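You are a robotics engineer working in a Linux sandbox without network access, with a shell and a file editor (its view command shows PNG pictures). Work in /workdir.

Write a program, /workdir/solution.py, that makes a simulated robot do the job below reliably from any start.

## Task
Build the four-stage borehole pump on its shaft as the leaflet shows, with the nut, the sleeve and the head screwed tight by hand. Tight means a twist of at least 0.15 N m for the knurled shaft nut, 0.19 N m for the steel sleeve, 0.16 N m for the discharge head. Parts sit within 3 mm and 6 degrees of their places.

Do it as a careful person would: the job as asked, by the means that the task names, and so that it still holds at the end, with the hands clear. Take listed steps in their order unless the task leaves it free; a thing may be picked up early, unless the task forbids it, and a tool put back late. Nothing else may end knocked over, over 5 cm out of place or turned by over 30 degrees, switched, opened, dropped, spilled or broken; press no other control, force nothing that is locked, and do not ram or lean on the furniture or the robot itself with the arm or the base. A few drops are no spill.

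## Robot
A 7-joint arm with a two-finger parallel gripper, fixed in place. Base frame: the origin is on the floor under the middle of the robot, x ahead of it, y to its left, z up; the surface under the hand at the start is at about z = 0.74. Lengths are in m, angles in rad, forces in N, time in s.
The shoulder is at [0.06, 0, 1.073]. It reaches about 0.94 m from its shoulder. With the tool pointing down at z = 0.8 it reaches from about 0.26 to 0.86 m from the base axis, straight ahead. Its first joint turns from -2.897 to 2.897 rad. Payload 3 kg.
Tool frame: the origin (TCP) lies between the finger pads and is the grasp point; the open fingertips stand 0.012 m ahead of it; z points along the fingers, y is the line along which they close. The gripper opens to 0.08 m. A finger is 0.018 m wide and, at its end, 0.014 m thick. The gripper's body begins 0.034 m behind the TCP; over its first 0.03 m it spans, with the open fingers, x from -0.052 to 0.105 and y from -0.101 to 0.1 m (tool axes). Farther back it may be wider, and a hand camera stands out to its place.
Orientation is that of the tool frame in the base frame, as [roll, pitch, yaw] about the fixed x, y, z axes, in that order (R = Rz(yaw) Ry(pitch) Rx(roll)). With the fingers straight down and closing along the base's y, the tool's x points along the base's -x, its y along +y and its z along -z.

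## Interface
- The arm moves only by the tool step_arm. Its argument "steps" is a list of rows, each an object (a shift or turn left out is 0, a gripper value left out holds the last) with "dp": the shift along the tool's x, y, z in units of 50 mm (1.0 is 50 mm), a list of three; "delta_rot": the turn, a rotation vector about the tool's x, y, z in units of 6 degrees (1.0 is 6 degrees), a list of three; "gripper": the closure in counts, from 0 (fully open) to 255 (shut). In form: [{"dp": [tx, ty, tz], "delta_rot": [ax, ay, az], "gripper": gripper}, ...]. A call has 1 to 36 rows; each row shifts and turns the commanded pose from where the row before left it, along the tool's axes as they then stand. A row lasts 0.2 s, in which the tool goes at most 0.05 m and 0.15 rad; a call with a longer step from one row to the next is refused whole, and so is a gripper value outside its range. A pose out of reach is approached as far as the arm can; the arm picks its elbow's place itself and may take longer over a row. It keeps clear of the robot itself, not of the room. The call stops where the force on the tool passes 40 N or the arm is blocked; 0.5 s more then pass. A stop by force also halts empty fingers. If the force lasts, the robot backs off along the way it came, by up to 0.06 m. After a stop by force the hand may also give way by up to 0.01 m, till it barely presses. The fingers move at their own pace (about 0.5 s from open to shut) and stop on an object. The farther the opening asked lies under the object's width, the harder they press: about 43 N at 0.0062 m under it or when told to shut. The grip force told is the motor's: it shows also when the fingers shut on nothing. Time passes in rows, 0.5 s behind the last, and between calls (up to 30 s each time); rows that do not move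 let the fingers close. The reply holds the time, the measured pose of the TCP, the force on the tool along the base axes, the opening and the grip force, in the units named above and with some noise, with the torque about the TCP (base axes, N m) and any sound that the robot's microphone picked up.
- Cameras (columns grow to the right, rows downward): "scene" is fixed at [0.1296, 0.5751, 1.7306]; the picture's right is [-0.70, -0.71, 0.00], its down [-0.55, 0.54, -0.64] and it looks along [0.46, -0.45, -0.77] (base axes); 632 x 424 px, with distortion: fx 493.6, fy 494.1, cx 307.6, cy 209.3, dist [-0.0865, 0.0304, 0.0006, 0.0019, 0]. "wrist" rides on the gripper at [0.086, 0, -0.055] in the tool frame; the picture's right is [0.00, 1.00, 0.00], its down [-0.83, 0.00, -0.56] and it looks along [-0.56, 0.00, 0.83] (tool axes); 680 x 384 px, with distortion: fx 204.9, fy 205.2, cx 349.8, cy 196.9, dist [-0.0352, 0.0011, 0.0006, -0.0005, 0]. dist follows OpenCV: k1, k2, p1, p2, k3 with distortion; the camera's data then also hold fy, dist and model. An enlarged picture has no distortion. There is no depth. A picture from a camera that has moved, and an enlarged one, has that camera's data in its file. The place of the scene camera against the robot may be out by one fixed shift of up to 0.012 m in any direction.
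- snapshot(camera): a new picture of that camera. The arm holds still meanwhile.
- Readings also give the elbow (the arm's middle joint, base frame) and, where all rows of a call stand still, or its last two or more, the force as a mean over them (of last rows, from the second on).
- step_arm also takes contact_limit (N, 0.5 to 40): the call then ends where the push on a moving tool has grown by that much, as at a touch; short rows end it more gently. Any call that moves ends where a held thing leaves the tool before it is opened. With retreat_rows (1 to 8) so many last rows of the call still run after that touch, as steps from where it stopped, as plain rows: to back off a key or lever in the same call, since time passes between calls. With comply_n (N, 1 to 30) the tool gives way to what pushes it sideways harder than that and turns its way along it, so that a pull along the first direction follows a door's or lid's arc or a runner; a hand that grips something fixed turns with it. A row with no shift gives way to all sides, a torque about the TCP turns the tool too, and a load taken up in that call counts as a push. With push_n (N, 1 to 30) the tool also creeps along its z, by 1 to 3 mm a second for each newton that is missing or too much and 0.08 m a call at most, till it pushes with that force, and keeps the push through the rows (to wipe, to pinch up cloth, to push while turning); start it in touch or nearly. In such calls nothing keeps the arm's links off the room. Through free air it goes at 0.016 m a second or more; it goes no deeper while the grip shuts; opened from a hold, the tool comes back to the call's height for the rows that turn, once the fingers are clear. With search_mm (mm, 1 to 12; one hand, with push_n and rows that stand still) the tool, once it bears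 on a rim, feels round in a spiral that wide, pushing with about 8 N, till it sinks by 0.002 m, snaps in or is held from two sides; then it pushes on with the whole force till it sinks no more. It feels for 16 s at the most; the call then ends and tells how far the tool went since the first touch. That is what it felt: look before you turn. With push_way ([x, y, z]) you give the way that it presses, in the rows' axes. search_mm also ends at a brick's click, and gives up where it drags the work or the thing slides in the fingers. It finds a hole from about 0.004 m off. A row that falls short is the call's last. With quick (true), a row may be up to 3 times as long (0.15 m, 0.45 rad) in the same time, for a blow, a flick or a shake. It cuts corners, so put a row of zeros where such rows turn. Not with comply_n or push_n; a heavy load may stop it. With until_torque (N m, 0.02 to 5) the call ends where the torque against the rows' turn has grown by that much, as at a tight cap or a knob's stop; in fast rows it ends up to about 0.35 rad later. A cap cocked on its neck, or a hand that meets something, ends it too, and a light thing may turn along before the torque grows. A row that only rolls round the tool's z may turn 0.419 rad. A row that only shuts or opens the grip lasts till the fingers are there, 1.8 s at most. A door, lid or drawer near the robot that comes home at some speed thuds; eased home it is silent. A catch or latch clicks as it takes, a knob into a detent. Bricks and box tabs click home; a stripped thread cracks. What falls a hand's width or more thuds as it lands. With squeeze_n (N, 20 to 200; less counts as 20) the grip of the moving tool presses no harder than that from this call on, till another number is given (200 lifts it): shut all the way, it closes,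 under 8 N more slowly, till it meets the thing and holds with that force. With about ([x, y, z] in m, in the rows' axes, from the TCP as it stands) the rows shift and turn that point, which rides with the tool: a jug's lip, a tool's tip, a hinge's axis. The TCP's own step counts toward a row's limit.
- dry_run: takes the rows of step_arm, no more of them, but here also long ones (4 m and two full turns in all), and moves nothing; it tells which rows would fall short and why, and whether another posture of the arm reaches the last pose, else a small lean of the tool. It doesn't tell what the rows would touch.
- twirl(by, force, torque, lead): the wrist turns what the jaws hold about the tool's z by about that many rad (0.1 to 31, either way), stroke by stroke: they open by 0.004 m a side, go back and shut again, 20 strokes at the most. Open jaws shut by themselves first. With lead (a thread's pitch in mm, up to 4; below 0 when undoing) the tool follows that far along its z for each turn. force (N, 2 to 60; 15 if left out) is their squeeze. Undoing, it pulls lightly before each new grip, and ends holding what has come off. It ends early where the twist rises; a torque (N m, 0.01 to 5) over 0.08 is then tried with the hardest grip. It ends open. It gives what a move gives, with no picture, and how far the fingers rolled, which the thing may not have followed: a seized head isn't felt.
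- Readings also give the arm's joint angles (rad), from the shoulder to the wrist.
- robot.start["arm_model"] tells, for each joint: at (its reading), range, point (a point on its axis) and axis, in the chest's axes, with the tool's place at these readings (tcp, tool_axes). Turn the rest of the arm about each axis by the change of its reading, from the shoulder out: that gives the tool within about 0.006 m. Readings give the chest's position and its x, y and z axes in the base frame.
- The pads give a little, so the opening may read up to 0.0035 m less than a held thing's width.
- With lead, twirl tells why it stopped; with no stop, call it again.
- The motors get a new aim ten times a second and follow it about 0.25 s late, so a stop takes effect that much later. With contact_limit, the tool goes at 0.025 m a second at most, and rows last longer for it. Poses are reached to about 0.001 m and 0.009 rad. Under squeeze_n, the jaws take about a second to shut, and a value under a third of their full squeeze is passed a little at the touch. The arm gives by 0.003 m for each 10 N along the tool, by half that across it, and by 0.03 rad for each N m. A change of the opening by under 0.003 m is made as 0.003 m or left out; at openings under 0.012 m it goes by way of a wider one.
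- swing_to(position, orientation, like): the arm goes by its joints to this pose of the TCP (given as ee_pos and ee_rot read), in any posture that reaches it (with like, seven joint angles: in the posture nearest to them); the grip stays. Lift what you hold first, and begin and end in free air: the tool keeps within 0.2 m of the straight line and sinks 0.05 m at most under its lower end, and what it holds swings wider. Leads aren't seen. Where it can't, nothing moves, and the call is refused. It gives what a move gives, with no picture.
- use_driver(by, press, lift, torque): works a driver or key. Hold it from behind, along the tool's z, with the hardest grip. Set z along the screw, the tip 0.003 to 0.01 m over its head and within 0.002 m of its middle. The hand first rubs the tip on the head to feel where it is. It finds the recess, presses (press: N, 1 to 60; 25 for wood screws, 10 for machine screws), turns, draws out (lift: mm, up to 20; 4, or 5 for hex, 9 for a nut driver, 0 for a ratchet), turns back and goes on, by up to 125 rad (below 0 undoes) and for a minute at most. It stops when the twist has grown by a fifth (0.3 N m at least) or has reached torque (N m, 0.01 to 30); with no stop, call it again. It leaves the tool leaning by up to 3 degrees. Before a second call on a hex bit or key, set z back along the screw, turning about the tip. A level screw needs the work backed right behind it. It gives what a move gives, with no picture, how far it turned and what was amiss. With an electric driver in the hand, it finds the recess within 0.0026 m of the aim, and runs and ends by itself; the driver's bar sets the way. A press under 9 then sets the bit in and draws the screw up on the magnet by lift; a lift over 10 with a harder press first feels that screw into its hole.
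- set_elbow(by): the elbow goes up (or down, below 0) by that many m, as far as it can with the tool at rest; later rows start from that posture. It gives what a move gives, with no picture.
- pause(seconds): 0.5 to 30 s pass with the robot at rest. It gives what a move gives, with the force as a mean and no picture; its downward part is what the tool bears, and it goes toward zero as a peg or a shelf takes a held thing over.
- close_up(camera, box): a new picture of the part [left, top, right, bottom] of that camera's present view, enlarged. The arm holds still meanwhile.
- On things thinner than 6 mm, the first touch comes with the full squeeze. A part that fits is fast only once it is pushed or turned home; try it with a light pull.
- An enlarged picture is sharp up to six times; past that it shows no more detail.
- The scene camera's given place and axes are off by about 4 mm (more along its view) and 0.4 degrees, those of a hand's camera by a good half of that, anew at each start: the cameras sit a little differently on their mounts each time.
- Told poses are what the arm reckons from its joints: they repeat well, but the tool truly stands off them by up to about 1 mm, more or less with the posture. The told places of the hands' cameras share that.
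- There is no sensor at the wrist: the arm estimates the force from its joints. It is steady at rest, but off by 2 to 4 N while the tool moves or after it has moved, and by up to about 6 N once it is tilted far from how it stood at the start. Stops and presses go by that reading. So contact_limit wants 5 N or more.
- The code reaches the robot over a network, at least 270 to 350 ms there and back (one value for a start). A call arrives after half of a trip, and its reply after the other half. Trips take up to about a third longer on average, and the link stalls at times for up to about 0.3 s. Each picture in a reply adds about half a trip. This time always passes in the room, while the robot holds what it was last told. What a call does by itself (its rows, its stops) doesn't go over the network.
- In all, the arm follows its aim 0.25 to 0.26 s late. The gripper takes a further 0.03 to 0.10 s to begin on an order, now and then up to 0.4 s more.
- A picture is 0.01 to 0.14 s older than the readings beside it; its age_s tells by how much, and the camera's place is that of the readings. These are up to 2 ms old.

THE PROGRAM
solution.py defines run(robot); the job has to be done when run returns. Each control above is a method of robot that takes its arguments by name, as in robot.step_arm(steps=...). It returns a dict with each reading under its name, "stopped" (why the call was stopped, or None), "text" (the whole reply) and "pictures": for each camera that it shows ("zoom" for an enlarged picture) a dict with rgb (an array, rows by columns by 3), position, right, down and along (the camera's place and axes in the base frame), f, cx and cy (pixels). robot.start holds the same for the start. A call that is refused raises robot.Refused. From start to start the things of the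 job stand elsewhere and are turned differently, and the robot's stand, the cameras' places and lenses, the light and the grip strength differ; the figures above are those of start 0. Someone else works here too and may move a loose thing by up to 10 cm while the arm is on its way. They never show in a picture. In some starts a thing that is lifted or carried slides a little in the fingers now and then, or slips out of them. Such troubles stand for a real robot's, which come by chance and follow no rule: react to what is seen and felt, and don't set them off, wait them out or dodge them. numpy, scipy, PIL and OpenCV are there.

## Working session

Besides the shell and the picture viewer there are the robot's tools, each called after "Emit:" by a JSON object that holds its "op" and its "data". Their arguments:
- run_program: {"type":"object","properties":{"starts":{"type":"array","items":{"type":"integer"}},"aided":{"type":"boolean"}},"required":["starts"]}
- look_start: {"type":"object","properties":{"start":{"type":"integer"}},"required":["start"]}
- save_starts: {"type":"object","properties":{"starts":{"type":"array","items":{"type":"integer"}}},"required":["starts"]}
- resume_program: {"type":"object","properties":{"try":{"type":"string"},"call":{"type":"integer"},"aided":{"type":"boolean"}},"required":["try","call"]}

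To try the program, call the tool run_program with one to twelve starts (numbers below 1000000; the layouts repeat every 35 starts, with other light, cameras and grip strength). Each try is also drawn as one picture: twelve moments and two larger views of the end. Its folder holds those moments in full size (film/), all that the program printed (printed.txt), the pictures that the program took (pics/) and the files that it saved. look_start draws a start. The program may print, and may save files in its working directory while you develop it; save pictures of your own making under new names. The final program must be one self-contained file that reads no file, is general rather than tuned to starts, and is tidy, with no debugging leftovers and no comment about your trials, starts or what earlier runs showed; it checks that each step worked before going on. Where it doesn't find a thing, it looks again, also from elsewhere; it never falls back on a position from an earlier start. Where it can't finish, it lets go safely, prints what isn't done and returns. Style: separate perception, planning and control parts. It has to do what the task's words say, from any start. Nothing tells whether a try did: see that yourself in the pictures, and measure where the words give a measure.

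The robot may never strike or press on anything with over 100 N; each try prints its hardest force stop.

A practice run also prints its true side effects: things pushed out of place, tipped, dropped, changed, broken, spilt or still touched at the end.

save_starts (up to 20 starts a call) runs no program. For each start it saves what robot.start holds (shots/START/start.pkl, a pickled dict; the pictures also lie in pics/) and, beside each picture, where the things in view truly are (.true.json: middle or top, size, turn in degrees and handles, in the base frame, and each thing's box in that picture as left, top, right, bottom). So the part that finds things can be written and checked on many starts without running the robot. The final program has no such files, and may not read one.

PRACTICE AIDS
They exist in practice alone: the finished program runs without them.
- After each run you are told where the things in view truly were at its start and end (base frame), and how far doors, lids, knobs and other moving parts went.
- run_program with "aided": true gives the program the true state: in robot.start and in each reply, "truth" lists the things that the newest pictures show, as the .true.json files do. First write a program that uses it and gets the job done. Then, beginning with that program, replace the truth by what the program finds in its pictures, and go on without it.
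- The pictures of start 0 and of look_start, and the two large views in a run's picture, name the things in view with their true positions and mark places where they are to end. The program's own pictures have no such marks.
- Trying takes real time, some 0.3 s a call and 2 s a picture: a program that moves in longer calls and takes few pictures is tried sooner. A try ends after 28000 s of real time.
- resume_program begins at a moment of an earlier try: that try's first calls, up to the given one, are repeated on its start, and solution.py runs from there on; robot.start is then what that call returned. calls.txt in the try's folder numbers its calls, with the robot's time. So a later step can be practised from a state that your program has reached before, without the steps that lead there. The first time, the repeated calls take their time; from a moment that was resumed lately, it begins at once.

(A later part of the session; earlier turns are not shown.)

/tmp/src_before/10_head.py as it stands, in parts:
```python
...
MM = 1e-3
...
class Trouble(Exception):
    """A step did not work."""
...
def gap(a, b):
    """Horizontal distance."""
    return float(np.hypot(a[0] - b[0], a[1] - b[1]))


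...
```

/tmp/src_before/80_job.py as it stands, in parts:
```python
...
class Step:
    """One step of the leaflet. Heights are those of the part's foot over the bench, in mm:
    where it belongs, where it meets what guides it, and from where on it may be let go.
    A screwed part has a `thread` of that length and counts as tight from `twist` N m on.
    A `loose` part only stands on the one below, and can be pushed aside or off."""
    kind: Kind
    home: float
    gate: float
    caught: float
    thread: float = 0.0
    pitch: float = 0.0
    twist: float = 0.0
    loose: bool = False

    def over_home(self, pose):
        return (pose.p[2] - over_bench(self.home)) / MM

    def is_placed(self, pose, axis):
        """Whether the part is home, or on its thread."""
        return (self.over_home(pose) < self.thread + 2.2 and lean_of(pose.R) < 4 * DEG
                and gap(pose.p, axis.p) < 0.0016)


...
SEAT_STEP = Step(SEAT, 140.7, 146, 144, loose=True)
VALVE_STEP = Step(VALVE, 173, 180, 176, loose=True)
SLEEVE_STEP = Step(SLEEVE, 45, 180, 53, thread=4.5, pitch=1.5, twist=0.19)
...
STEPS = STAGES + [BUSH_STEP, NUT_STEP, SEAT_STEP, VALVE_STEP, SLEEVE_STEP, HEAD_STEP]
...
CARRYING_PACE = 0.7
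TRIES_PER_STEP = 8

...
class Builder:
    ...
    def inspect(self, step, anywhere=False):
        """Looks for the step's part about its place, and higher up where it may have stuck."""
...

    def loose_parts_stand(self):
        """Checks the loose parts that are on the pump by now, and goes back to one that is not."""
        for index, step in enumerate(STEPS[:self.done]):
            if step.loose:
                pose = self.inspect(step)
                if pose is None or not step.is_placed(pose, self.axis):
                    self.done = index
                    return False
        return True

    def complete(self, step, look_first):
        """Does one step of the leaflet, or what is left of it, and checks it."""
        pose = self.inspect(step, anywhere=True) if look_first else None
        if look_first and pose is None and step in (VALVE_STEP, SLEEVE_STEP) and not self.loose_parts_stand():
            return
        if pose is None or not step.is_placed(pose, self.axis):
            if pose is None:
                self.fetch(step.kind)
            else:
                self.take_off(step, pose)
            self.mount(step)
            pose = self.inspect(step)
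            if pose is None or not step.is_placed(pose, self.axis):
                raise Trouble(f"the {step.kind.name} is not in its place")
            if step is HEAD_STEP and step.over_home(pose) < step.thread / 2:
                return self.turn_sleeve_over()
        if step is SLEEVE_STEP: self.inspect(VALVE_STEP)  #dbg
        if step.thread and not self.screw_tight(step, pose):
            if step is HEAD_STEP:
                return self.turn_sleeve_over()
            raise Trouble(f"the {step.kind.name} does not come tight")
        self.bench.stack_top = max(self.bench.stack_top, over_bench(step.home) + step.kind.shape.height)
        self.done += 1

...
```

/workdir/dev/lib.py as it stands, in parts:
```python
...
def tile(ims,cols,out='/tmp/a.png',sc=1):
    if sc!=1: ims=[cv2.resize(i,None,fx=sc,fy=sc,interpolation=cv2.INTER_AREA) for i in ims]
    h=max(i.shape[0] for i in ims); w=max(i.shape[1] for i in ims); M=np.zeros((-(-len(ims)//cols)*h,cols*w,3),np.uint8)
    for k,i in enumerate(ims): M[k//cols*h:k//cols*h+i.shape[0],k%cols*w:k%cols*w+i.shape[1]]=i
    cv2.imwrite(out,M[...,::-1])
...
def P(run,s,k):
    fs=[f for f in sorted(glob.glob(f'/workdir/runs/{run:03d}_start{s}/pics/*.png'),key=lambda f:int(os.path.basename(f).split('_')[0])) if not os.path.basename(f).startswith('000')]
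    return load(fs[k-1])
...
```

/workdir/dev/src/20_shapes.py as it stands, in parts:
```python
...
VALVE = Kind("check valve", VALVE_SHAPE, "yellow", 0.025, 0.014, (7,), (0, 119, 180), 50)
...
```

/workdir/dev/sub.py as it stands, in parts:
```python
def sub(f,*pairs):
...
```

```bash
cd /workdir; cat dev/src/70_arm.py; cat dev/dbg.py; cat dev/brief.sh; cat dev/build.py
```

```text
# ======================================================================================
# Control
# ======================================================================================

ROWS_PER_CALL = 36


def rows_through(poses):
    return [{"dp": (s.p / 0.05).tolist(), "delta_rot": (rotvec(s.R) / (6 * DEG)).tolist()}
            for s in steps_between(poses)]


def gripper_counts(opening):
    return int(round(np.clip(255 * (1 - opening / 0.08), 0, 255)))


class Arm:
    """Moves the tool, works the fingers and takes pictures with the wrist camera.
    `load` is the thing in the fingers, with its pose in the tool's frame."""

    def __init__(self, robot):
        self.robot = robot
        self.mount = np.zeros(6)
        self.load = None
        self._read(robot.start)
        self._lens = self.snapshot()
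        self._lens_pose = self.pose

    def _ask(self, control, **arguments):
        try:
            return getattr(self.robot, control)(**arguments)
        except self.robot.Refused as refusal:
            raise Trouble(f"the robot refused a call ({refusal})") from refusal

    def _read(self, reply):
        self.pose = Pose(np.array(reply["ee_pos"]), Rotation.from_euler("xyz", reply["ee_rot"]).as_matrix())
        self.opening, self.stopped = reply["opening"], reply["stopped"]
        self.joints = np.array(reply["joint angles"])
        self.terms = arm_terms(self.pose)
        self.terms[5] = wrap(self.terms[5] + self.joints[6]) - self.joints[6]
        self.reply = reply; self.force = np.array(reply["force"])  #dbg
        if self.stopped or reply.get("heard"): log("   !", (self.stopped or "")[:70], reply.get("heard"), self.pose.p, self.force, self.opening, self.joints if 'blocked' in (self.stopped or '') else '')  #dbg
        if self.load and (self.opening < 0.004 or "left the tool" in (self.stopped or "")):
            raise Trouble(f"the {self.load.kind.name} slipped in the fingers")

    @property
    def roll(self):
        return self.terms[5]

    def _follow(self, goal, pace=1.0, opening=None, via=(), **options):
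        rows = rows_through([self.pose] + path_along([self.terms, *map(arm_terms, [*via, goal])], pace))
        if opening is not None:
            rows[-min(len(rows), 6)]["gripper"] = gripper_counts(opening)
        for first in range(0, len(rows), ROWS_PER_CALL):
            self._read(self._ask("step_arm", steps=rows[first:first + ROWS_PER_CALL], **options))
            if self.stopped:
                break

    def is_at(self, goal, tolerance=0.006):
        miss = self.pose.inverse() @ goal
        return np.linalg.norm(miss.p) < tolerance and np.linalg.norm(rotvec(miss.R)) < 10 * tolerance

    def move(self, goal, pace=1.0, opening=None, via=()):
        """Goes to a pose through free air."""
        self._follow(goal, pace, opening, via)
        if not self.stopped and not self.is_at(goal) and self.is_at(goal, 0.04):
            self._follow(goal, pace)
        if self.stopped or not self.is_at(goal):
            log("   short", self.terms, arm_terms(goal), self.reply["joint angles"])  #dbg
            raise Trouble("the arm did not get where it was sent")

    def reaches(self, goals):
        """Whether the joints allow a way through these poses."""
        path = path_along([self.terms, *map(arm_terms, goals)], 1.0)
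        path = path[::-(len(path) // ROWS_PER_CALL + 1)][::-1]
        reply = self._ask("dry_run", steps=rows_through([self.pose] + path))
        if "would fall short" in reply: log("   dry", arm_terms(goals[-1]), reply["text"][:200])  #dbg
        return "would fall short" not in reply

    def straighten(self):
        """Brings the elbow back where it has wandered to the side; tells whether it had."""
        wandered = abs(self.joints[2]) > 0.7
        if wandered:
            bearing, radius, z, _, _, roll = self.terms
            self.move(tool_pose(bearing, np.clip(radius, 0.45, 0.68), max(z, 1.08), roll=np.clip(roll, -1.2, 2.4)))
            self._read(self._ask("swing_to", position=self.pose.p.tolist(),
                                 orientation=Rotation.from_matrix(self.pose.R).as_euler("xyz").tolist(),
                                 like=[bearing, 0.1, 0, 2.0, 0, 1.0, -self.roll]))
            log("   swung", self.joints)  #dbg
        return wandered

    def settle(self, goal, tolerance=0.0004):
        """Goes to a pose and corrects the small miss that friction in the joints leaves."""
        for _ in range(5):
            self._follow(goal, pace=0.5)
            if self.stopped or (gap(self.pose.p, goal.p) < tolerance and self.is_at(goal, 0.0012)):
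                break
        log("   settle", (self.pose.p - goal.p) / MM, rotvec(self.pose.R @ goal.R.T) / DEG)  #dbg

    def feel(self, goal, limit=10):
        """Goes slowly towards a pose and stops at a touch; tells whether it got there."""
        self._follow(goal, pace=0.4, contact_limit=limit)
        log("   feel", (self.pose.p - goal.p) / MM, self.force)  #dbg
        return self.is_at(goal, 0.0025)

    def grip(self, thing, width):
        """Shuts the fingers on a thing; tells whether they hold something of this width."""
        self.load = None
        self._read(self._ask("step_arm", steps=[{"gripper": 255}], squeeze_n=thing.kind.squeeze))
        log("   grip", self.opening, self.reply["finger_force"])  #dbg
        if -0.005 < self.opening - width < 0.003:
            self.load = thing.moved(self.pose.inverse())
        return self.load is not None

    def still_holds(self):
        """Lets the fingers come to rest, and forgets the load if they are empty."""
        load, self.load = self.load, None
        if load:
            self._read(self._ask("step_arm", steps=[{"gripper": 255}]))
            self.load = load if self.opening > 0.004 else None
        return self.load is not None

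    def release(self, margin=0.016):
        self.load = None
        self._read(self._ask("step_arm", steps=[{"gripper": gripper_counts(self.opening + margin)}]))

    def twirl(self, **options):
        """Turns what is between the fingers; tells whether the twist rose to the torque asked."""
        self._read(self._ask("twirl", **options))
        log("   twirl", self.pose.p, self.opening, self.reply.get("fingers rolled"), self.reply.get("strokes"))  #dbg
        return "torque" in (self.stopped or "")

    def scene(self):
        return View(self._ask("snapshot", camera="scene")["pictures"]["scene"])

    def snapshot(self):
        picture = self._ask("snapshot", camera="wrist")["pictures"]["wrist"]
        return View(picture, self.mount, hand_screen(self.pose, self.opening))

    def close_up(self, point, radius):
        """An enlarged picture of what lies within `radius` of a point."""
        ball = point + radius * np.vstack([np.eye(3), -np.eye(3)])
        pixels = self._lens.project((self._lens_pose @ self.pose.inverse()).apply(ball))
        size = self._lens.size
        extent = size * np.clip((np.ptp(pixels, axis=0) / size).max(), 1 / 6, 1)
        corner = np.clip(pixels.mean(axis=0) - extent / 2, 0, size - extent)
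        box = [int(v) for v in (*corner, *(corner + extent))]
        picture = self._ask("close_up", camera="wrist", box=box)["pictures"]["zoom"]
        return View(picture, self.mount, hand_screen(self.pose, self.opening))


import pickle, traceback
np.set_printoptions(precision=4, suppress=True, linewidth=200)
CALLS = [0, 0.0, 0]; GUARD = [0, 0]
_survey = Builder.survey
def _counted_survey(self, *a, **k):
    GUARD[1] += 1; return _survey(self, *a, **k)
Builder.survey = _counted_survey
def log(*a):
    print("[%d %.0f p%d]" % tuple(CALLS), *[np.round(x, 2 if np.abs(x).max() > 1.3 else 4) if isinstance(x, (np.ndarray, np.floating)) else x for x in a])
class Counted:
    def __init__(s, r): s._r = r; s.start = r.start; s.Refused = r.Refused
    def __getattr__(s, n):
        def f(**k):
            CALLS[0] += 1
            if GUARD[1] > 4 + GUARD[0]: raise RuntimeError("guard")
            r = getattr(s._r, n)(**k)
            CALLS[1] = r.get("time_s", CALLS[1]); CALLS[2] += len(r.get("pictures") or ())
            return r
        return f
def checkpoint(b, number):
    if number != getattr(b, '_last', None): GUARD[0] = GUARD[1]
    b._last = number
    B = b.bench; pp = lambda p: p and (p.p, p.R)
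    pickle.dump(dict(mount=b.arm.mount, axis=pp(b.axis), stand=pp(B.stand), leaflet=pp(B.leaflet), top=B.top, stack=B.stack_top, middle=B.middle,
                     things=[(t.kind.name, pp(t.pose)) for t in B.things], call=CALLS[0], done=b.done, sleeve_top=b.sleeve_top, undo=[STEPS.index(x) for x in b.to_undo]), open("state%03d.pkl" % CALLS[0], "wb"))
    log("STEP", number, STEPS[number].kind.name if number < len(STEPS) else "", b.arm.reply["joint angles"])
def restore(b, d):
    K = {s.kind.name: s.kind for s in STEPS}
    b.arm.mount = d["mount"]; b.axis = Pose(*d["axis"]); b.bench = B = Bench(Pose(*d["stand"]), d["leaflet"] and Pose(*d["leaflet"]))
    b.done = d.get("done", FIRST); b.sleeve_top = d.get("sleeve_top"); b.to_undo = [STEPS[i] for i in d.get("undo", [])]; B.top = d["top"]; B.stack_top = d["stack"]; B.middle = d["middle"]; B.things = [Thing(K[n], Pose(*p)) for n, p in d["things"]]
_run = run
def run(robot):
    try:
        if STATE:
            import base64, zlib
            d = pickle.loads(zlib.decompress(base64.b64decode(STATE))); CALLS[0] = d["call"]
            b = Builder(Counted(robot)); restore(b, d)
            if "experiment" in globals(): experiment(b)
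            else:
                b.assemble()
                b.arm.move(b.arm.pose.at_height(1.08))
        else: _run(Counted(robot))
    except Exception:
        print(traceback.format_exc()[-1200:])
    print("END", CALLS, " " * 2000)
#!/bin/bash
# brief.sh RUN : only the notable lines
for d in $(ls -d /workdir/runs/$(printf %03d $1)_start${2:-*}); do echo "== $d"
python3 - $d/printed.txt <<'P'
import sys,re
L=open(sys.argv[1]).read().splitlines()
q={}
for l in L:
    m=re.search(r'(hover|in hand|on pump).* ([\d.]+)$',l)
    if m: q.setdefault(m[1],[]).append(float(m[2]))
    if re.search(r'settle|   feel|grip |foot at|twirl|STEP|changed by as much|rose to the torque|calib|hex|stand \[|leaflet \[|grasp .* True',l): continue
    if m and float(m[2])>.72: continue
    k=re.search(r'  look .*\] 0 \[([\d.]+)',l)
    if k and float(k[1])>.8: continue
    print(l.strip()[:(150 if 'survey' not in l else 330)])
P
done
# build.py final | dev [run step [experiment.py]]
import sys,glob,base64,zlib,pickle
src=''.join(open(f).read() for f in sorted(glob.glob('/workdir/dev/src/*.py')))
if sys.argv[1]=='final':
    src=''.join(l for l in src.splitlines(True) if not l.rstrip().endswith('#dbg'))
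else:
    src+=open('/workdir/dev/dbg.py').read()
    if len(sys.argv)>2:
        d=glob.glob('/workdir/runs/%03d_start%s'%(int(sys.argv[2].split(':')[0]),(sys.argv[2].split(':')+['*'])[1]))[0]; f=(glob.glob(d+'/state%02d.pkl'%int(sys.argv[3]))+glob.glob(d+'/state%03d.pkl'%int(sys.argv[3])))[0]
        b=open(f,'rb').read(); print(d,'call',pickle.loads(b)['call'])
        src+='STATE=%r\nFIRST=%d\n'%(base64.b64encode(zlib.compress(b)),int(sys.argv[3]))
        if len(sys.argv)>4: src+=open(sys.argv[4]).read()
    else: src+='STATE=None\n'
compile(src,'solution.py','exec'); open('/workdir/solution.py','w').write(src)
```

```bash
cd /workdir; cat dev/sub.py; python3 - <<'E'
exec(open('dev/sub.py').read())
sub('80_job.py',
('''    A `loose` part only stands on the one below, and can be pushed aside or off."""''',
 '''    A `loose` part only stands on the one below, and can be pushed aside or off. `play` is how
    far a part may sit off the pump's axis."""'''),
('''    loose: bool = False

''','''    loose: bool = False
    play: float = 1.6

'''),
('''gap(pose.p, axis.p) < 0.0016)''','''gap(pose.p, axis.p) < self.play * MM)'''),
('''Step(VALVE, 173, 180, 176, loose=True)''','''Step(VALVE, 173, 180, 176, loose=True, play=2.2)'''),
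('TRIES_PER_STEP = 8','TRIES_PER_STEP = 12'),
(('''    def loose_parts_stand(self):''','''    def complete(self'''),
'''    def is_in_place(self, step):
        pose = self.inspect(step)
        return pose is not None and step.is_placed(pose, self.axis)

    def loose_parts_stand(self):
        """Checks the loose parts that are on the pump by now, and goes back to one that is not."""
        for index, step in enumerate(STEPS[:self.done]):
            if step.loose and not self.is_in_place(step):
                self.done = index
                return False
        return True

'''),
('''        if step is SLEEVE_STEP: self.inspect(VALVE_STEP)  #dbg
''','''        if step is SLEEVE_STEP and not self.is_in_place(VALVE_STEP):
            self.to_undo, self.done = [SLEEVE_STEP], STEPS.index(SEAT_STEP)
            raise Trouble("the check valve has left its seat")
'''))
E
sed -n '/def is_in_place/,/def empty_hand/p' dev/src/80_job.py; python3 dev/build.py dev
```

```text
def sub(f,*pairs):
    f='/workdir/dev/src/'+f; s=open(f).read()
    for a,b in pairs:
        if isinstance(a,tuple):
            i=s.index(a[0]); j=s.index(a[1],i) if a[1] else len(s); s=s[:i]+b+s[j:]
        else:
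            assert a in s,a
            s=s.replace(a,b)
    open(f,'w').write(s)
    def is_in_place(self, step):
        pose = self.inspect(step)
        return pose is not None and step.is_placed(pose, self.axis)

    def loose_parts_stand(self):
        """Checks the loose parts that are on the pump by now, and goes back to one that is not."""
        for index, step in enumerate(STEPS[:self.done]):
            if step.loose and not self.is_in_place(step):
                self.done = index
                return False
        return True

    def complete(self, step, look_first):
        """Does one step of the leaflet, or what is left of it, and checks it."""
        pose = self.inspect(step, anywhere=True) if look_first else None
        if look_first and pose is None and step in (VALVE_STEP, SLEEVE_STEP) and not self.loose_parts_stand():
            return
        if pose is None or not step.is_placed(pose, self.axis):
            if pose is None:
                self.fetch(step.kind)
            else:
                self.take_off(step, pose)
            self.mount(step)
            pose = self.inspect(step)
            if pose is None or not step.is_placed(pose, self.axis):
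                raise Trouble(f"the {step.kind.name} is not in its place")
            if step is HEAD_STEP and step.over_home(pose) < step.thread / 2:
                return self.turn_sleeve_over()
        if step is SLEEVE_STEP and not self.is_in_place(VALVE_STEP):
            self.to_undo, self.done = [SLEEVE_STEP], STEPS.index(SEAT_STEP)
            raise Trouble("the check valve has left its seat")
        if step.thread and not self.screw_tight(step, pose):
            if step is HEAD_STEP:
                return self.turn_sleeve_over()
            raise Trouble(f"the {step.kind.name} does not come tight")
        self.bench.stack_top = max(self.bench.stack_top, over_bench(step.home) + step.kind.shape.height)
        self.done += 1

    def empty_hand(self):
```

Emit:
{"op": "run_program", "data": {"starts": [1,6,7,8,9,10]}}

```text
start 1: the program ran to its end; ended at 1196 s after 525 calls; force stops 0; side effects: none; picture: runs/033_start1/film.png
truly, at the start (base frame, m): stage impeller middle [0.43, 0.338, 0.751], turned 95.0 degrees; diffuser bowl middle [0.532, 0.357, 0.751], turned 31.0 degrees; stage impeller middle [0.19, 0.396, 0.751], turned 77.0 degrees; diffuser bowl middle [0.653, 0.322, 0.751], turned -137.0 degrees; stage impeller middle [0.328, 0.602, 0.751], turned 143.0 degrees; diffuser bowl middle [0.333, 0.379, 0.751], turned 134.0 degrees; stage impeller middle [0.259, 0.432, 0.751], turned 111.0 degrees; diffuser bowl middle [0.69, 0.237, 0.751], turned -164.0 degrees; shaft bush middle [0.589, 0.581, 0.746], turned 170.0 degrees; valve seat middle [0.301, 0.809, 0.758], turned 29.0 degrees; check valve middle [0.42, 0.554, 0.752], turned 115.0 degrees; knurled shaft nut middle [0.539, 0.534, 0.746], turned -105.0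 degrees; steel sleeve middle [0.778, 0.343, 0.768], turned 129.0 degrees; discharge head middle [0.603, 0.486, 0.759], turned 64.0 degrees
truly, at the end (base frame, m): valve seat middle [0.463, 0.463, 0.899], turned -2.0 degrees; check valve middle [0.463, 0.463, 0.925], turned 123.0 degrees; steel sleeve middle [0.463, 0.463, 0.856], turned -20.0 degrees; discharge head middle [0.463, 0.463, 0.939], turned 53.0 degrees; leaflet middle [0.656, 0.734, 0.873], turned -47.0 degrees
p [ 0.12 -0.05  4.71] 0.2788823323005667 0.95
[519 1114 p122]    feel [-0.5324 -0.3946 -1.1084] [-0.6 -1.   2.1]
[521 1116 p122]    settle [ 0.5676 -0.0946  0.4916] [ 0.4042 -0.2811 -0.0394]
[522 1192 p122]    ! the twist at the wrist rose to the torque asked for None [0.4632 0.464  0.9559] [-0.2 -2.7  1.3] 0.0645 
[522 1192 p122]    twirl [0.4632 0.464  0.9559] 0.0645 18.343 9
[524 1194 p123]   on pump [ 0.0241 -0.126   0.2265] 0.4307619897818313 0.94
The pump is built.
END [525, 1196.0, 123]

start 6: the program ran to its end; ended at 1179 s after 477 calls; force stops 0; side effects: none; picture: runs/033_start6/film.png
truly, at the start (base frame, m): stage impeller middle [0.647, -0.387, 0.751], turned 170.0 degrees; diffuser bowl middle [0.104, -0.786, 0.751], turned 121.0 degrees; stage impeller middle [0.569, -0.237, 0.751], turned 97.0 degrees; diffuser bowl middle [0.102, -0.375, 0.751], turned 8.0 degrees; stage impeller middle [0.16, -0.459, 0.751], turned 60.0 degrees; diffuser bowl middle [0.233, -0.393, 0.751], turned -132.0 degrees; stage impeller middle [0.491, -0.289, 0.751], turned 87.0 degrees; diffuser bowl middle [0.35, -0.686, 0.751], turned -132.0 degrees; shaft bush middle [0.381, -0.352, 0.746], turned 55.0 degrees; valve seat middle [0.234, -0.281, 0.758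], turned -36.0 degrees; check valve middle [0.267, -0.619, 0.752], turned -120.0 degrees; knurled shaft nut middle [0.519, -0.486, 0.746], turned 159.0 degrees; steel sleeve middle [0.175, -0.683, 0.768], turned -180.0 degrees; discharge head middle [0.424, -0.629, 0.759], turned 118.0 degrees
truly, at the end (base frame, m): valve seat middle [0.357, -0.498, 0.899], turned -41.0 degrees; check valve middle [0.356, -0.498, 0.925], turned -105.0 degrees; steel sleeve middle [0.357, -0.499, 0.856], turned -138.0 degrees; discharge head middle [0.357, -0.499, 0.939], turned 127.0 degrees; leaflet middle [0.576, -0.719, 0.873], turned -134.0 degrees
.3695  0.041   0.0484] 0.4226373522049616 0.94
[472 1161 p95]    feel [-0.008  -0.0879  0.6516] [-0.7  0.8  0.2]
[473 1162 p95]    settle [-0.108   0.1121 -0.0484] [-0.2313  0.0135 -0.0884]
[474 1174 p95]    ! the twist at the wrist rose to the torque asked for None [ 0.3563 -0.4986  0.9548] [-0.1  0.8 -0.9] 0.0648 
[474 1174 p95]    twirl [ 0.3563 -0.4986  0.9548] 0.0648 0.035 2
[476 1176 p96]   on pump [ 0.0482  0.1666 -0.2588] 0.3748417750344557 0.95
The pump is built.
END [477, 1178.3, 96]

start 7: the program ran to its end; ended at 8863 s after 1110 calls; force stops 0; side effects: none; picture: runs/033_start7/film.png
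truly, at the start (base frame, m): stage impeller middle [0.663, 0.242, 0.751], turned 95.0 degrees; diffuser bowl middle [0.478, -0.102, 0.751], turned -74.0 degrees; stage impeller middle [0.469, -0.024, 0.751], turned -43.0 degrees; diffuser bowl middle [0.664, -0.239, 0.751], turned 124.0 degrees; stage impeller middle [0.658, 0.063, 0.751], turned 115.0 degrees; diffuser bowl middle [0.542, -0.223, 0.751], turned 16.0 degrees; stage impeller middle [0.405, -0.162, 0.751], turned -170.0 degrees; diffuser bowl middle [0.529, -0.31, 0.751], turned 138.0 degrees; shaft bush middle [0.511, 0.212, 0.746], turned -150.0 degrees; valve seat middle [0.585, 0.142, 0.758], turned -164.0 degrees; check valve middle [0.714, 0.129, 0.752], turned 123.0 degrees; knurled shaft nut middle [0.726, -0.062, 0.746], turned 47.0 degrees; steel sleeve middle [0.794, -0.429, 0.768], turned -51.0 degrees; discharge head middle [0.776, -0.15, 0.759], turned -102.0 degrees
truly, at the end (base frame, m): stage impeller middle [0.605, -0.1, 0.871], turned 84.0 degrees; diffuser bowl middle [0.606, -0.101, 0.804], turned -79.0 degrees; diffuser bowl middle [0.605, -0.099, 0.848], turned 135.0 degrees; diffuser bowl middle [0.605, -0.099, 0.826], turned 25.0 degrees; diffuser bowl middle [0.605, -0.101, 0.87], turned 159.0 degrees; shaft bush middle [0.605, -0.101, 0.888], turned 164.0 degrees; valve seat middle [0.585, 0.142, 0.758], turned -164.0 degrees; check valve middle [0.714, 0.129, 0.752], turned 123.0 degrees; knurled shaft nut middle [0.605, -0.1, 0.9], turned 30.0 degrees; steel sleeve middle [0.794, -0.429, 0.768], turned -51.0 degrees; discharge head middle [0.776, -0.15, 0.759], turned -102.0 degrees; leaflet middle [0.965, -0.108, 0.873], turned -101.0 degrees
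 0.75
[1104 8792 p199]    feel [ 0.187  -0.3681 -0.4362] [1.  1.9 0.2]
[1106 8794 p199]    settle [ 0.087  -0.5681 -0.0362] [ 0.1141 -0.5961 -0.1031]
[1107 8859 p199]    twirl [ 0.604  -0.0995  0.9124] 0.0328 16.406 6
[1109 8861 p200]   on pump [ 0.11 -0.1   3.95] 0.904963493957827 0.74
Step 10: the shaft nut does not go down its thread.
Stopped because the shaft nut does not go down its thread. Not done: shaft nut, valve seat, check valve, steel sleeve, discharge head.
END [1110, 8863.1, 200]

start 8: the program ran to its end; ended at 1025 s after 438 calls; force stops 0; side effects: none; picture: runs/033_start8/film.png
truly, at the start (base frame, m): stage impeller middle [0.483, 0.087, 0.751], turned 92.0 degrees; diffuser bowl middle [0.665, -0.349, 0.751], turned -153.0 degrees; stage impeller middle [0.616, 0.29, 0.751], turned 13.0 degrees; diffuser bowl middle [0.467, -0.226, 0.751], turned 46.0 degrees; stage impeller middle [0.44, 0.218, 0.751], turned 160.0 degrees; diffuser bowl middle [0.591, -0.252, 0.751], turned 169.0 degrees; stage impeller middle [0.52, 0.161, 0.751], turned 16.0 degrees; diffuser bowl middle [0.728, -0.192, 0.751], turned 169.0 degrees; shaft bush middle [0.798, 0.092, 0.746], turned -179.0 degrees; valve seat middle [0.375, 0.092, 0.758], turned -55.0 degrees; check valve middle [0.539, 0.078, 0.752], turned -4.0 degrees; knurled shaft nut middle [0.65, 0.106, 0.746], turned -86.0 degrees; steel sleeve middle [0.6, -0.141, 0.768], turned -175.0 degrees; discharge head middle [0.768, -0.082, 0.759], turned -79.0 degrees
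truly, at the end (base frame, m): valve seat middle [0.605, 0.001, 0.899], turned -86.0 degrees; check valve middle [0.605, 0.001, 0.925], turned -14.0 degrees; steel sleeve middle [0.605, 0.0, 0.856], turned -75.0 degrees; discharge head middle [0.605, 0.0, 0.939], turned -72.0 degrees; leaflet middle [0.958, -0.071, 0.873], turned -92.0 degrees
n pump [-0.1327 -0.2415  0.048 ] 0.24032928043199042 0.98
[433 996 p92]    feel [-0.0212 -0.5622 -0.248 ] [0.4 0.  1.4]
[434 997 p92]    settle [-0.0212 -0.4622 -0.248 ] [ 0.1153  0.0196 -0.1341]
[435 1021 p92]    ! the twist at the wrist rose to the torque asked for None [0.6051 0.     0.9548] [-0.5 -0.2  1.4] 0.0653 
[435 1021 p92]    twirl [0.6051 0.     0.9548] 0.0653 1.03 3
[437 1023 p93]   on pump [-0.249   0.2697  0.2482] 0.44457351073830315 0.97
The pump is built.
END [438, 1025.2, 93]

start 9: the program ran to its end; ended at 107 s after 57 calls; force stops 0; side effects: none; picture: runs/033_start9/film.png
truly, at the start (base frame, m): stage impeller middle [0.528, 0.165, 0.751], turned -7.0 degrees; diffuser bowl middle [0.629, 0.221, 0.751], turned 1.0 degrees; stage impeller middle [0.374, 0.417, 0.751], turned -4.0 degrees; diffuser bowl middle [0.865, 0.18, 0.751], turned 11.0 degrees; stage impeller middle [0.57, 0.098, 0.751], turned -125.0 degrees; diffuser bowl middle [0.777, 0.276, 0.751], turned -148.0 degrees; stage impeller middle [0.46, 0.327, 0.751], turned -46.0 degrees; diffuser bowl middle [0.926, 0.066, 0.751], turned 126.0 degrees; shaft bush middle [0.729, 0.457, 0.746], turned 84.0 degrees; valve seat middle [0.499, 0.433, 0.758], turned 77.0 degrees; check valve middle [0.623, 0.532, 0.752], turned 68.0 degrees; knurled shaft nut middle [0.639, 0.463, 0.746], turned -141.0 degrees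; steel sleeve middle [0.702, 0.053, 0.768], turned -6.0 degrees; discharge head middle [0.744, 0.359, 0.759], turned -38.0 degrees
truly, at the end (base frame, m): stage impeller middle [0.528, 0.165, 0.751], turned -7.0 degrees; diffuser bowl middle [0.629, 0.221, 0.751], turned 1.0 degrees; stage impeller middle [0.374, 0.417, 0.751], turned -4.0 degrees; diffuser bowl middle [0.865, 0.18, 0.751], turned 11.0 degrees; stage impeller middle [0.57, 0.098, 0.751], turned -125.0 degrees; diffuser bowl middle [0.777, 0.276, 0.751], turned -148.0 degrees; stage impeller middle [0.46, 0.327, 0.751], turned -46.0 degrees; diffuser bowl middle [0.926, 0.066, 0.751], turned 126.0 degrees; shaft bush middle [0.729, 0.457, 0.746], turned 84.0 degrees; valve seat middle [0.499, 0.433, 0.758], turned 77.0 degrees; check valve middle [0.623, 0.532, 0.752], turned 68.0 degrees; knurled shaft nut middle [0.639, 0.463, 0.746], turned -141.0 degrees; steel sleeve middle [0.702, 0.053, 0.768], turned -6.0 degrees; discharge head middle [0.744, 0.359, 0.759], turned -38.0 degrees
22 -0.0024 -0.0014] 0.5350488205773101
[37 63 p24] stand [0.6029 0.327  0.74  ] 0.7889 0.932869270124575
[49 84 p32] calib [0.604  0.3243 0.74  ] 0.7893 [-0.0003  0.0005 -0.0021  0.0013 -0.0001  0.0004] 0.436129207106152
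Stopped because the pump stand was not found. Not done: stage impeller, diffuser bowl, stage impeller, diffuser bowl, stage impeller, diffuser bowl, stage impeller, diffuser bowl, shaft bush, shaft nut, valve seat, check valve, steel sleeve, discharge head.
END [57, 107.1, 35]

start 10: the program ran to its end; ended at 1093 s after 461 calls; force stops 0; side effects: none; picture: runs/033_start10/film.png
truly, at the start (base frame, m): stage impeller middle [0.218, 0.708, 0.751], turned -46.0 degrees; diffuser bowl middle [0.513, 0.633, 0.751], turned 47.0 degrees; stage impeller middle [0.329, 0.507, 0.751], turned 83.0 degrees; diffuser bowl middle [0.6, 0.335, 0.751], turned -175.0 degrees; stage impeller middle [0.256, 0.424, 0.751], turned -121.0 degrees; diffuser bowl middle [0.652, 0.398, 0.751], turned 44.0 degrees; stage impeller middle [0.369, 0.652, 0.751], turned 155.0 degrees; diffuser bowl middle [0.343, 0.256, 0.751], turned -15.0 degrees; shaft bush middle [0.452, 0.679, 0.746], turned -40.0 degrees; valve seat middle [0.138, 0.632, 0.758], turned 138.0 degrees; check valve middle [0.429, 0.567, 0.752], turned -112.0 degrees; knurled shaft nut middle [0.511, 0.538, 0.746], turned -52.0 degrees; steel sleeve middle [0.798, 0.374, 0.768], turned 171.0 degrees; discharge head middle [0.612, 0.532, 0.759], turned 132.0 degrees
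truly, at the end (base frame, m): valve seat middle [0.464, 0.463, 0.899], turned 105.0 degrees; check valve middle [0.463, 0.463, 0.925], turned -112.0 degrees; steel sleeve middle [0.463, 0.463, 0.856], turned -22.0 degrees; discharge head middle [0.463, 0.463, 0.939], turned 134.0 degrees; leaflet middle [0.592, 0.805, 0.873], turned -49.0 degrees
n pump [-0.0256  0.0043  0.4847] 0.2973470673123948 0.97
[455 1062 p98]    feel [ 0.3314  0.4015 -0.5847] [-1.  -2.   2.3]
[457 1064 p98]    settle [ 0.0314  0.5015 -0.7847] [0.1245 0.0771 0.024 ]
[458 1089 p98]    ! the twist at the wrist rose to the torque asked for None [0.4632 0.463  0.9538] [-0.5 -1.9  0.6] 0.0645 
[458 1089 p98]    twirl [0.4632 0.463  0.9538] 0.0645 1.658 3
[460 1091 p99]   on pump [-0.1073 -0.1055  0.2156] 0.390904359929187 0.96
The pump is built.
END [461, 1093.0, 99]
```

```bash
cd /workdir; cat runs/033_start9/printed.txt | cut -c1-200; echo; grep -n "STEP 9" runs/033_start7/printed.txt | head -2; awk '/STEP 9/{f=1} f' runs/033_start7/printed.txt | cut -c1-150 | head -70
```

```text
[5 4 p4] stand [0.6037 0.3253 0.74  ] 0.7895 0.959945226489649
[17 24 p12] calib [0.6038 0.3227 0.74  ] 0.7903 [-0.0009 -0.     -0.0027  0.0015 -0.0025 -0.0016] 0.5383484602607855
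[21 34 p14] stand [0.6042 0.3246 0.74  ] 0.7894 0.9407604926043921
[33 54 p22] calib [0.6039 0.3228 0.74  ] 0.7895 [-0.0011  0.0002 -0.0026  0.0022 -0.0024 -0.0014] 0.5350488205773101
[37 63 p24] stand [0.6029 0.327  0.74  ] 0.7889 0.932869270124575
[49 84 p32] calib [0.604  0.3243 0.74  ] 0.7893 [-0.0003  0.0005 -0.0021  0.0013 -0.0001  0.0004] 0.436129207106152
Stopped because the pump stand was not found. Not done: stage impeller, diffuser bowl, stage impeller, diffuser bowl, stage impeller, diffuser bowl, stage impeller, diffuser bowl, shaft bush, shaft nu
END [57, 107.1, 35]                                                                                                                                                                                     

130:[274 454 p77] STEP 9 shaft nut [-0.056, 0.188, -0.126, 2.182, 0.026, 0.775, -1.077]
181:[356 1166 p90] STEP 9 shaft nut [0.147, 0.175, -0.332, 2.171, 0.075, 0.808, 1.836]
[274 454 p77] STEP 9 shaft nut [-0.056, 0.188, -0.126, 2.182, 0.026, 0.775, -1.077]
[277 458 p78]   look shaft nut [ 0.7248 -0.0619  0.746 ] [-1.   -3.69] 0 [0.95, 0.95]
[278 458 p78]   grasp [-0.0929  0.6677  0.755   0.     -0.      1.1401] True 0.04 1.3
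[280 462 p79]   hover [0.5371 0.4252] 0.93
[281 465 p79]    feel [1.36 0.3  0.5 ] [-0.2  0.8  0.7]
[282 467 p79]    grip 0.0209 32.2
[285 472 p80]   in hand [-2.27 -0.71  0.79] [-0.0128 -0.0859 -0.    ] 0.93
[289 477 p80]    settle [-0.0175  0.2974 -0.3074] [-0.3585  0.2413 -0.0604]
[290 478 p80]    feel [-0.3175 -0.0026 -0.2074] [ 0.   0.9 -0.1]
[291 479 p80]    settle [-0.3175 -0.0026 -0.2074] [ 0.1842  0.0867 -0.0619]
[292 481 p80]    ! stopped in row 3: the force on the tool changed by as much as was aske None [ 0.605  -0.0991  0.9146] [-1.4  4.5  1.7] 0.0208 
[292 481 p80]    feel [0.18 1.8  5.49] [-1.4  4.5  1.7]
[292 481 p80]   foot at 158.29
[295 484 p81]   on pump [-0.49  0.45  6.74] 0.6728394442996772 0.9
[297 488 p81]    feel [-0.013   0.0319  0.4634] [ 1.   0.3 -0.7]
[298 489 p81]    settle [-0.013  -0.0681  0.5634] [ 0.1187 -0.2163 -0.2503]
[299 551 p81]    twirl [ 0.6045 -0.0999  0.9127] 0.0331 19.199 7
[305 585 p82]   on pump [ 0.26 -0.55  6.24] 0.8472854045839998 0.83
[307 591 p82]    feel [-0.013   0.4319  0.2602] [0.9 1.  0.8]
[308 592 p82]    settle [-0.013   0.3319  0.3602] [ 0.0553 -0.0726  0.2513]
[309 663 p82]    twirl [ 0.6043 -0.1001  0.9117] 0.0327 19.146 8
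[311 665 p83]   on pump [-0.27 -0.1   2.87] 0.928915162815459 0.8
[313 668 p83]    feel [0.287  0.1319 0.5286] [ 1.2  0.1 -0.4]
[314 670 p83]    settle [0.387  0.1319 0.9286] [-0.1622 -0.398  -0.0276]
[315 731 p83]    twirl [ 0.6054 -0.1     0.9112] 0.0339 16.406 6
[317 733 p84]   on pump [-0.03 -0.01  3.21] 0.7837379440792828 0.79
[319 738 p84]    feel [ 0.287  -0.6681  0.6927] [-0.4  0.1  0.1]
[322 741 p84]    settle [0.087  0.5319 0.4927] [ 0.1169 -0.0014 -0.1032]
[323 806 p84]    twirl [ 0.6042 -0.1002  0.9119] 0.0331 16.406 6
[325 808 p85]   on pump [ 0.22 -0.17  3.32] 0.718477441996955 0.76
[327 813 p85]    feel [-0.113   0.3319 -0.2208] [-1.8  1.1 -0.8]
[329 815 p85]    settle [ 0.187  -0.1681 -0.7208] [0.2769 0.0771 0.0115]
[330 878 p85]    twirl [ 0.6044 -0.0999  0.9111] 0.0331 16.406 6
[332 880 p86]   on pump [ 0.16 -0.12  3.49] 0.6510348265352296 0.74
[334 884 p86]    feel [-0.213   0.3319  0.1064] [-1.9  1.3  0.4]
[335 886 p86]    settle [-0.113   0.4319  0.4064] [-0.2639 -0.144   0.1263]
[336 949 p86]    twirl [ 0.6045 -0.0993  0.9122] 0.0339 16.406 6
[338 951 p87]   on pump [ 0.1  -0.12  3.25] 0.6887649590789076 0.78
[340 956 p87]    feel [-0.613  -0.0681 -0.3548] [0.7 1.7 1.2]
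[341 957 p87]    settle [ 0.087  -0.4681 -0.1548] [-0.108  -0.0448  0.298 ]
[342 1023 p87]    twirl [ 0.6039 -0.1006  0.9116] 0.034 16.406 6
[344 1024 p88]   on pump [ 0.03 -0.03  3.39] 0.7180995334487184 0.74
[346 1030 p88]    feel [ 0.687  -0.1681 -0.5869] [-2.2  1.6  0. ]
[347 1031 p88]    settle [-0.413   0.0319 -0.3869] [0.1405 0.1786 0.1836]
[348 1094 p88]    twirl [ 0.6038 -0.099   0.9112] 0.034 16.406 6
[350 1096 p89]   on pump [ 0.11 -0.05  3.39] 0.7357373094592963 0.76
[352 1100 p89]    feel [-0.413   0.0319 -0.3902] [-0.3  0.9 -0.2]
[353 1102 p89]    settle [ 0.087  -0.1681 -0.0902] [ 0.2427  0.256  -0.1026]
[354 1164 p89]    twirl [ 0.6045 -0.0994  0.9112] 0.0339 16.406 6
[356 1166 p90]   on pump [ 0.22 -0.16  3.56] 0.5406595825390681 0.78
Step 10: the shaft nut does not go down its thread.
[356 1166 p90] STEP 9 shaft nut [0.147, 0.175, -0.332, 2.171, 0.075, 0.808, 1.836]
[358 1168 p91]   on pump [ 0.25 -0.15  3.58] 0.6868093228555003 0.79
[360 1172 p91]    feel [ 0.087  -0.3681  0.5221] [-0.3  1.9 -1.4]
[361 1174 p91]    settle [ 0.187  -0.2681 -0.1779] [-0.1299  0.0678  0.1833]
[362 1236 p91]    twirl [ 0.6045 -0.0995  0.9117] 0.0339 16.406 6
[364 1238 p92]   on pump [ 0.33 -0.17  3.55] 0.7280561101024381 0.79
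[366 1243 p92]    feel [-0.213   0.1319  0.8473] [0.8 0.2 0. ]
[368 1245 p92]    settle [-0.113   0.2319 -0.1527] [-0.0173  0.0896  0.1261]
[369 1307 p92]    twirl [ 0.6045 -0.0992  0.911 ] 0.0339 16.406 6
[371 1308 p93]   on pump [ 0.15 -0.1   3.28] 0.7189427470180139 0.78
[373 1313 p93]    feel [0.287  0.0319 0.3226] [ 1.3  0.8 -1. ]
[374 1314 p93]    settle [0.087  0.1319 0.4226] [-0.0736 -0.2238  0.0117]
[375 1381 p93]    twirl [ 0.6043 -0.1003  0.9113] 0.0338 16.93 6
[381 1415 p94]   on pump [ 0.28 -0.55  4.86] 0.359938547893344 0.77
[383 1421 p94]    feel [-0.213   0.1319 -0.3598] [ 0.1  0.4 -1.3]
[384 1422 p94]    settle [-0.113   0.1319  0.1402] [-0.036  -0.4283 -0.3209]
[385 1489 p94]    twirl [ 0.6051 -0.1003  0.9125] 0.0328 19.897 7
[387 1491 p95]   on pump [ 0.17 -0.12  3.07] 0.641586189970792 0.76
[389 1496 p95]    feel [-1.013  -0.0681  0.1294] [-0.6  1.5 -0.4]
```

```bash
cd /workdir; cat dev/lib.py
```

```text
import sys,glob,json,os,pickle
sys.path.insert(0,'/workdir/dev')
for _f in sorted(glob.glob('/workdir/dev/src/*.py')): exec(compile(open(_f).read(),_f,'exec'))
from cam import load
def log(*a): pass
np.set_printoptions(precision=4,suppress=True,linewidth=160)
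def rundir(run): return glob.glob(f'/workdir/runs/{run:03d}_*')[0]
def pic(run,n): return load(glob.glob(f'{rundir(run)}/pics/{n:03d}_*.png')[0])
def overlay(v,items,sc=1.0):
    im=cv2.resize(v.rgb,None,fx=sc,fy=sc,interpolation=cv2.INTER_CUBIC)
    for shape,pose in items:
        X,T=edges_in_view(v,shape,pose)
        for p in (v.project(pose.apply(X))+.5)*sc-.5: cv2.circle(im,(int(p[0]*16),int(p[1]*16)),12,(0,255,0),-1,cv2.LINE_AA,4)
    return im
def tile(ims,cols,out='/tmp/a.png',sc=1):
    if sc!=1: ims=[cv2.resize(i,None,fx=sc,fy=sc,interpolation=cv2.INTER_AREA) for i in ims]
    h=max(i.shape[0] for i in ims); w=max(i.shape[1] for i in ims); M=np.zeros((-(-len(ims)//cols)*h,cols*w,3),np.uint8)
    for k,i in enumerate(ims): M[k//cols*h:k//cols*h+i.shape[0],k%cols*w:k%cols*w+i.shape[1]]=i
    cv2.imwrite(out,M[...,::-1])
def peaks(views,pose,rs,zs,sides=0,k=10,shape=None,centres=[(0,0)],turn=0):
    from scipy.ndimage import maximum_filter
    M=np.zeros((len(zs),len(rs)))
    a=(np.arange(72)+.5)/72*2*np.pi; nm=(np.floor(a*sides/(2*np.pi))+.5)*2*np.pi/sides if sides else a
    U=np.c_[np.cos(a+turn),np.sin(a+turn),0*a]/np.cos(a-nm)[:,None]; T=np.c_[-np.sin(nm+turn),np.cos(nm+turn),0*a]@pose.R.T
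    for c in centres:
      X=pose.apply((rs[None,:,None,None]*U+zs[:,None,None,None]*UP+[*c,0])*MM)
      for v in views: M+=np.sqrt(v.contrast(v.project(X),v.normals(X,T),.7)).mean(-1)/len(views)/len(centres)
    I=np.argwhere(M==maximum_filter(M,5)); I=sorted(I,key=lambda i:-M[tuple(i)])[:k]
    return [(round(float(rs[j]),1),round(float(zs[i]),1),round(float(M[i,j]),2)) for i,j in I]
KN={'stage impeller':'impeller','diffuser bowl':'bowl','shaft bush':'bush','valve seat':'seat','check valve':'valve','knurled shaft nut':'nut','steel sleeve':'sleeve','discharge head':'head'}
def truth(s):
    T={}
    for c in('scene','wrist'):
        d=json.load(open(f'/workdir/shots/{s}/pics/000_{c}.true.json'))
        for t in d['things']: T[(t['name'],tuple(t['centre']))]=t
    return list(T.values())
def start(s): return pickle.load(open(f'/workdir/shots/{s}/start.pkl','rb'))
KK=dict(impeller=IMPELLER,bowl=BOWL,bush=BUSH,seat=SEAT,valve=VALVE,nut=NUT,sleeve=SLEEVE,head=HEAD)
COL=dict(bench=(40,70,40),grey=(120,120,120),red=(255,0,0),blue=(0,0,255),brass=(180,120,0),yellow=(255,255,0),dark=(120,0,120),pale=(255,255,255),steel=(0,200,200))
def show(p):
    im=np.zeros(p.in_view.shape+(3,),np.uint8); im[p.masks['open']]=60
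    for k,c in COL.items(): im[p.masks[k]]=c
    return im
def start_views(s):
    st=start(s); tool=Pose(np.array(st['ee_pos']),Rotation.from_euler('xyz',st['ee_rot']).as_matrix())
    return View(st['pictures']['scene']),View(st['pictures']['wrist'],screen=hand_screen(tool,.08))
def P(run,s,k):
    fs=[f for f in sorted(glob.glob(f'/workdir/runs/{run:03d}_start{s}/pics/*.png'),key=lambda f:int(os.path.basename(f).split('_')[0])) if not os.path.basename(f).startswith('000')]
    return load(fs[k-1])
def ST(run,s):
    return pickle.load(open(sorted(glob.glob(f'/workdir/runs/{run:03d}_start{s}/state*.pkl'))[0],'rb'))
def V(run,s,k,opening=None):
    p=P(run,s,k); v=View(p,ST(run,s)['mount'])
    return v
def toolof(v):
    T=Pose(WRIST_CAMERA,np.array([[0,1,0],[-.8290,0,-.5592],[-.5592,0,.8290]]).T)
    return v.told@T.inverse()
import re
def events(run,s,what,kind):
    out=[];cur=''
    for l in open(f'/workdir/runs/{run:03d}_start{s}/printed.txt'):
        m=re.search(r'STEP \d+ (\w+ \w+)',l)
        if m: cur=m[1]
        m=re.search(r'p(\d+)\]   '+what,l)
        if m and cur==kind.name: out.append((int(m[1]),l.strip()))
    return out
def centre_at(v,z):
    d=v.pose.R@np.r_[(v.size/2-v.centre)/v.focal,1]; return v.pose.p+d*(z-v.pose.p[2])/d[2]
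RUNS=[(26,1),(26,2),(32,1),(32,3),(32,4),(32,5)]
```

```bash
cd /workdir; python3 - <<'E'
exec(open('dev/lib.py').read())
tile([P(33,7,k)['rgb'] for k in (78,80,81,82,83,90)],2,sc=1)
tile([P(33,9,k)['rgb'] for k in (4,5,6,7,8,9)],2,out='/tmp/b.png',sc=1)
E
sed -n '100,130p' runs/033_start7/printed.txt | cut -c1-140; grep -n "twirl" runs/033_start7/calls.txt | head -3 | cut -c1-400; ls runs/033_start7
```

```text
[222 376 p68]    settle [-0.281   0.1821 -0.1053] [-0.2634  0.1057  0.073 ]
[223 378 p68]    feel [-0.181   1.0821  1.2947] [-3.3  5.6  1.5]
[223 378 p68]   foot at 120.79
[226 382 p69]   on pump [-1.1581  0.7225  0.8009] 0.5867627789174327 0.76
[226 382 p69] STEP 7 diffuser bowl [-0.049, 0.19, -0.136, 2.178, 0.038, 0.777, -1.258]
[229 386 p70]   look diffuser bowl [ 0.5289 -0.3086  0.751 ] [-0.7731  1.1545] 0 [0.86, 0.86, 0.74]
[230 386 p70]   grasp [-0.5821  0.5613  0.762  -0.      0.      1.1057] True 0.068 0.0
[232 390 p71]   hover [1.0489 0.4997] 0.83
[233 394 p71]    feel [-0.2468 -0.2958 -0.1   ] [-1.1  2.   0.5]
[234 395 p71]    grip 0.049 32.7
[237 401 p72]   in hand [-0.1863 -0.3813 -0.0307] [-0.0265  0.1007 -0.    ] 0.88
[240 406 p72]    settle [-0.0392 -0.0815 -0.1657] [-0.0915  0.4072  0.1337]
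[241 408 p72]    feel [ 0.3608 -0.1815  0.1343] [-0.3  1.1  0.2]
[244 411 p72]    settle [ 0.1608 -0.2815 -0.1657] [-0.2432 -0.1363  0.1328]
[245 413 p72]    feel [-0.3392 -0.1815  0.6343] [ 0.5  1.9 -0.4]
[245 413 p72]   foot at 119.13
[248 416 p73]   on pump [-0.5637  0.0934 -0.5867] 0.08462290617385637 0.73
[248 416 p73] STEP 8 shaft bush [-0.028, 0.19, -0.155, 2.175, 0.042, 0.785, -1.084]
[251 421 p74]   look shaft bush [0.5101 0.2114 0.7459] [ 0.46 -2.35] 0 [0.99, 0.99]
[252 421 p74]   grasp [ 0.439   0.4972  0.755   0.     -0.      1.1318] True 0.035 0.0
[254 424 p75]   hover [0.25 1.94] 0.95
[255 428 p75]    feel [-0.5348  0.7045 -0.6   ] [0.  0.2 0.2]
[256 429 p75]    grip 0.0159 32.0
[259 435 p76]   in hand [ 0.21  0.67 -1.52] [ 0.0096 -0.0351 -0.    ] 0.99
[264 442 p76]    settle [-0.4171 -0.0806 -0.2879] [ 0.109  -0.1031  0.031 ]
[265 444 p76]    feel [0.7829 0.3194 0.3121] [-0.6  1.1  0.2]
[270 449 p76]    settle [ 0.5829 -0.5806  0.3121] [ 0.0649 -0.0665  0.031 ]
[271 450 p76]    feel [-0.22  0.32  1.51] [-2.5  2.   1.9]
[271 450 p76]   foot at 143.01
[274 454 p77]   on pump [-0.181   0.0176  0.986 ] 0.28957561155793715 0.84
[274 454 p77] STEP 9 shaft nut [-0.056, 0.188, -0.126, 2.182, 0.026, 0.775, -1.077]
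299:299 551.1 s twirl
309:309 662.9 s twirl
315:315 731.3 s twirl
calls.txt
film
film.png
pics
printed.txt
solution.py
state064.pkl
state088.pkl
state1046.pkl
state108.pkl
state130.pkl
state153.pkl
state180.pkl
state204.pkl
state226.pkl
state248.pkl
state274.pkl
state356.pkl
state432.pkl
state500.pkl
state559.pkl
state627.pkl
state700.pkl
state763.pkl
state834.pkl
state908.pkl
state978.pkl
```

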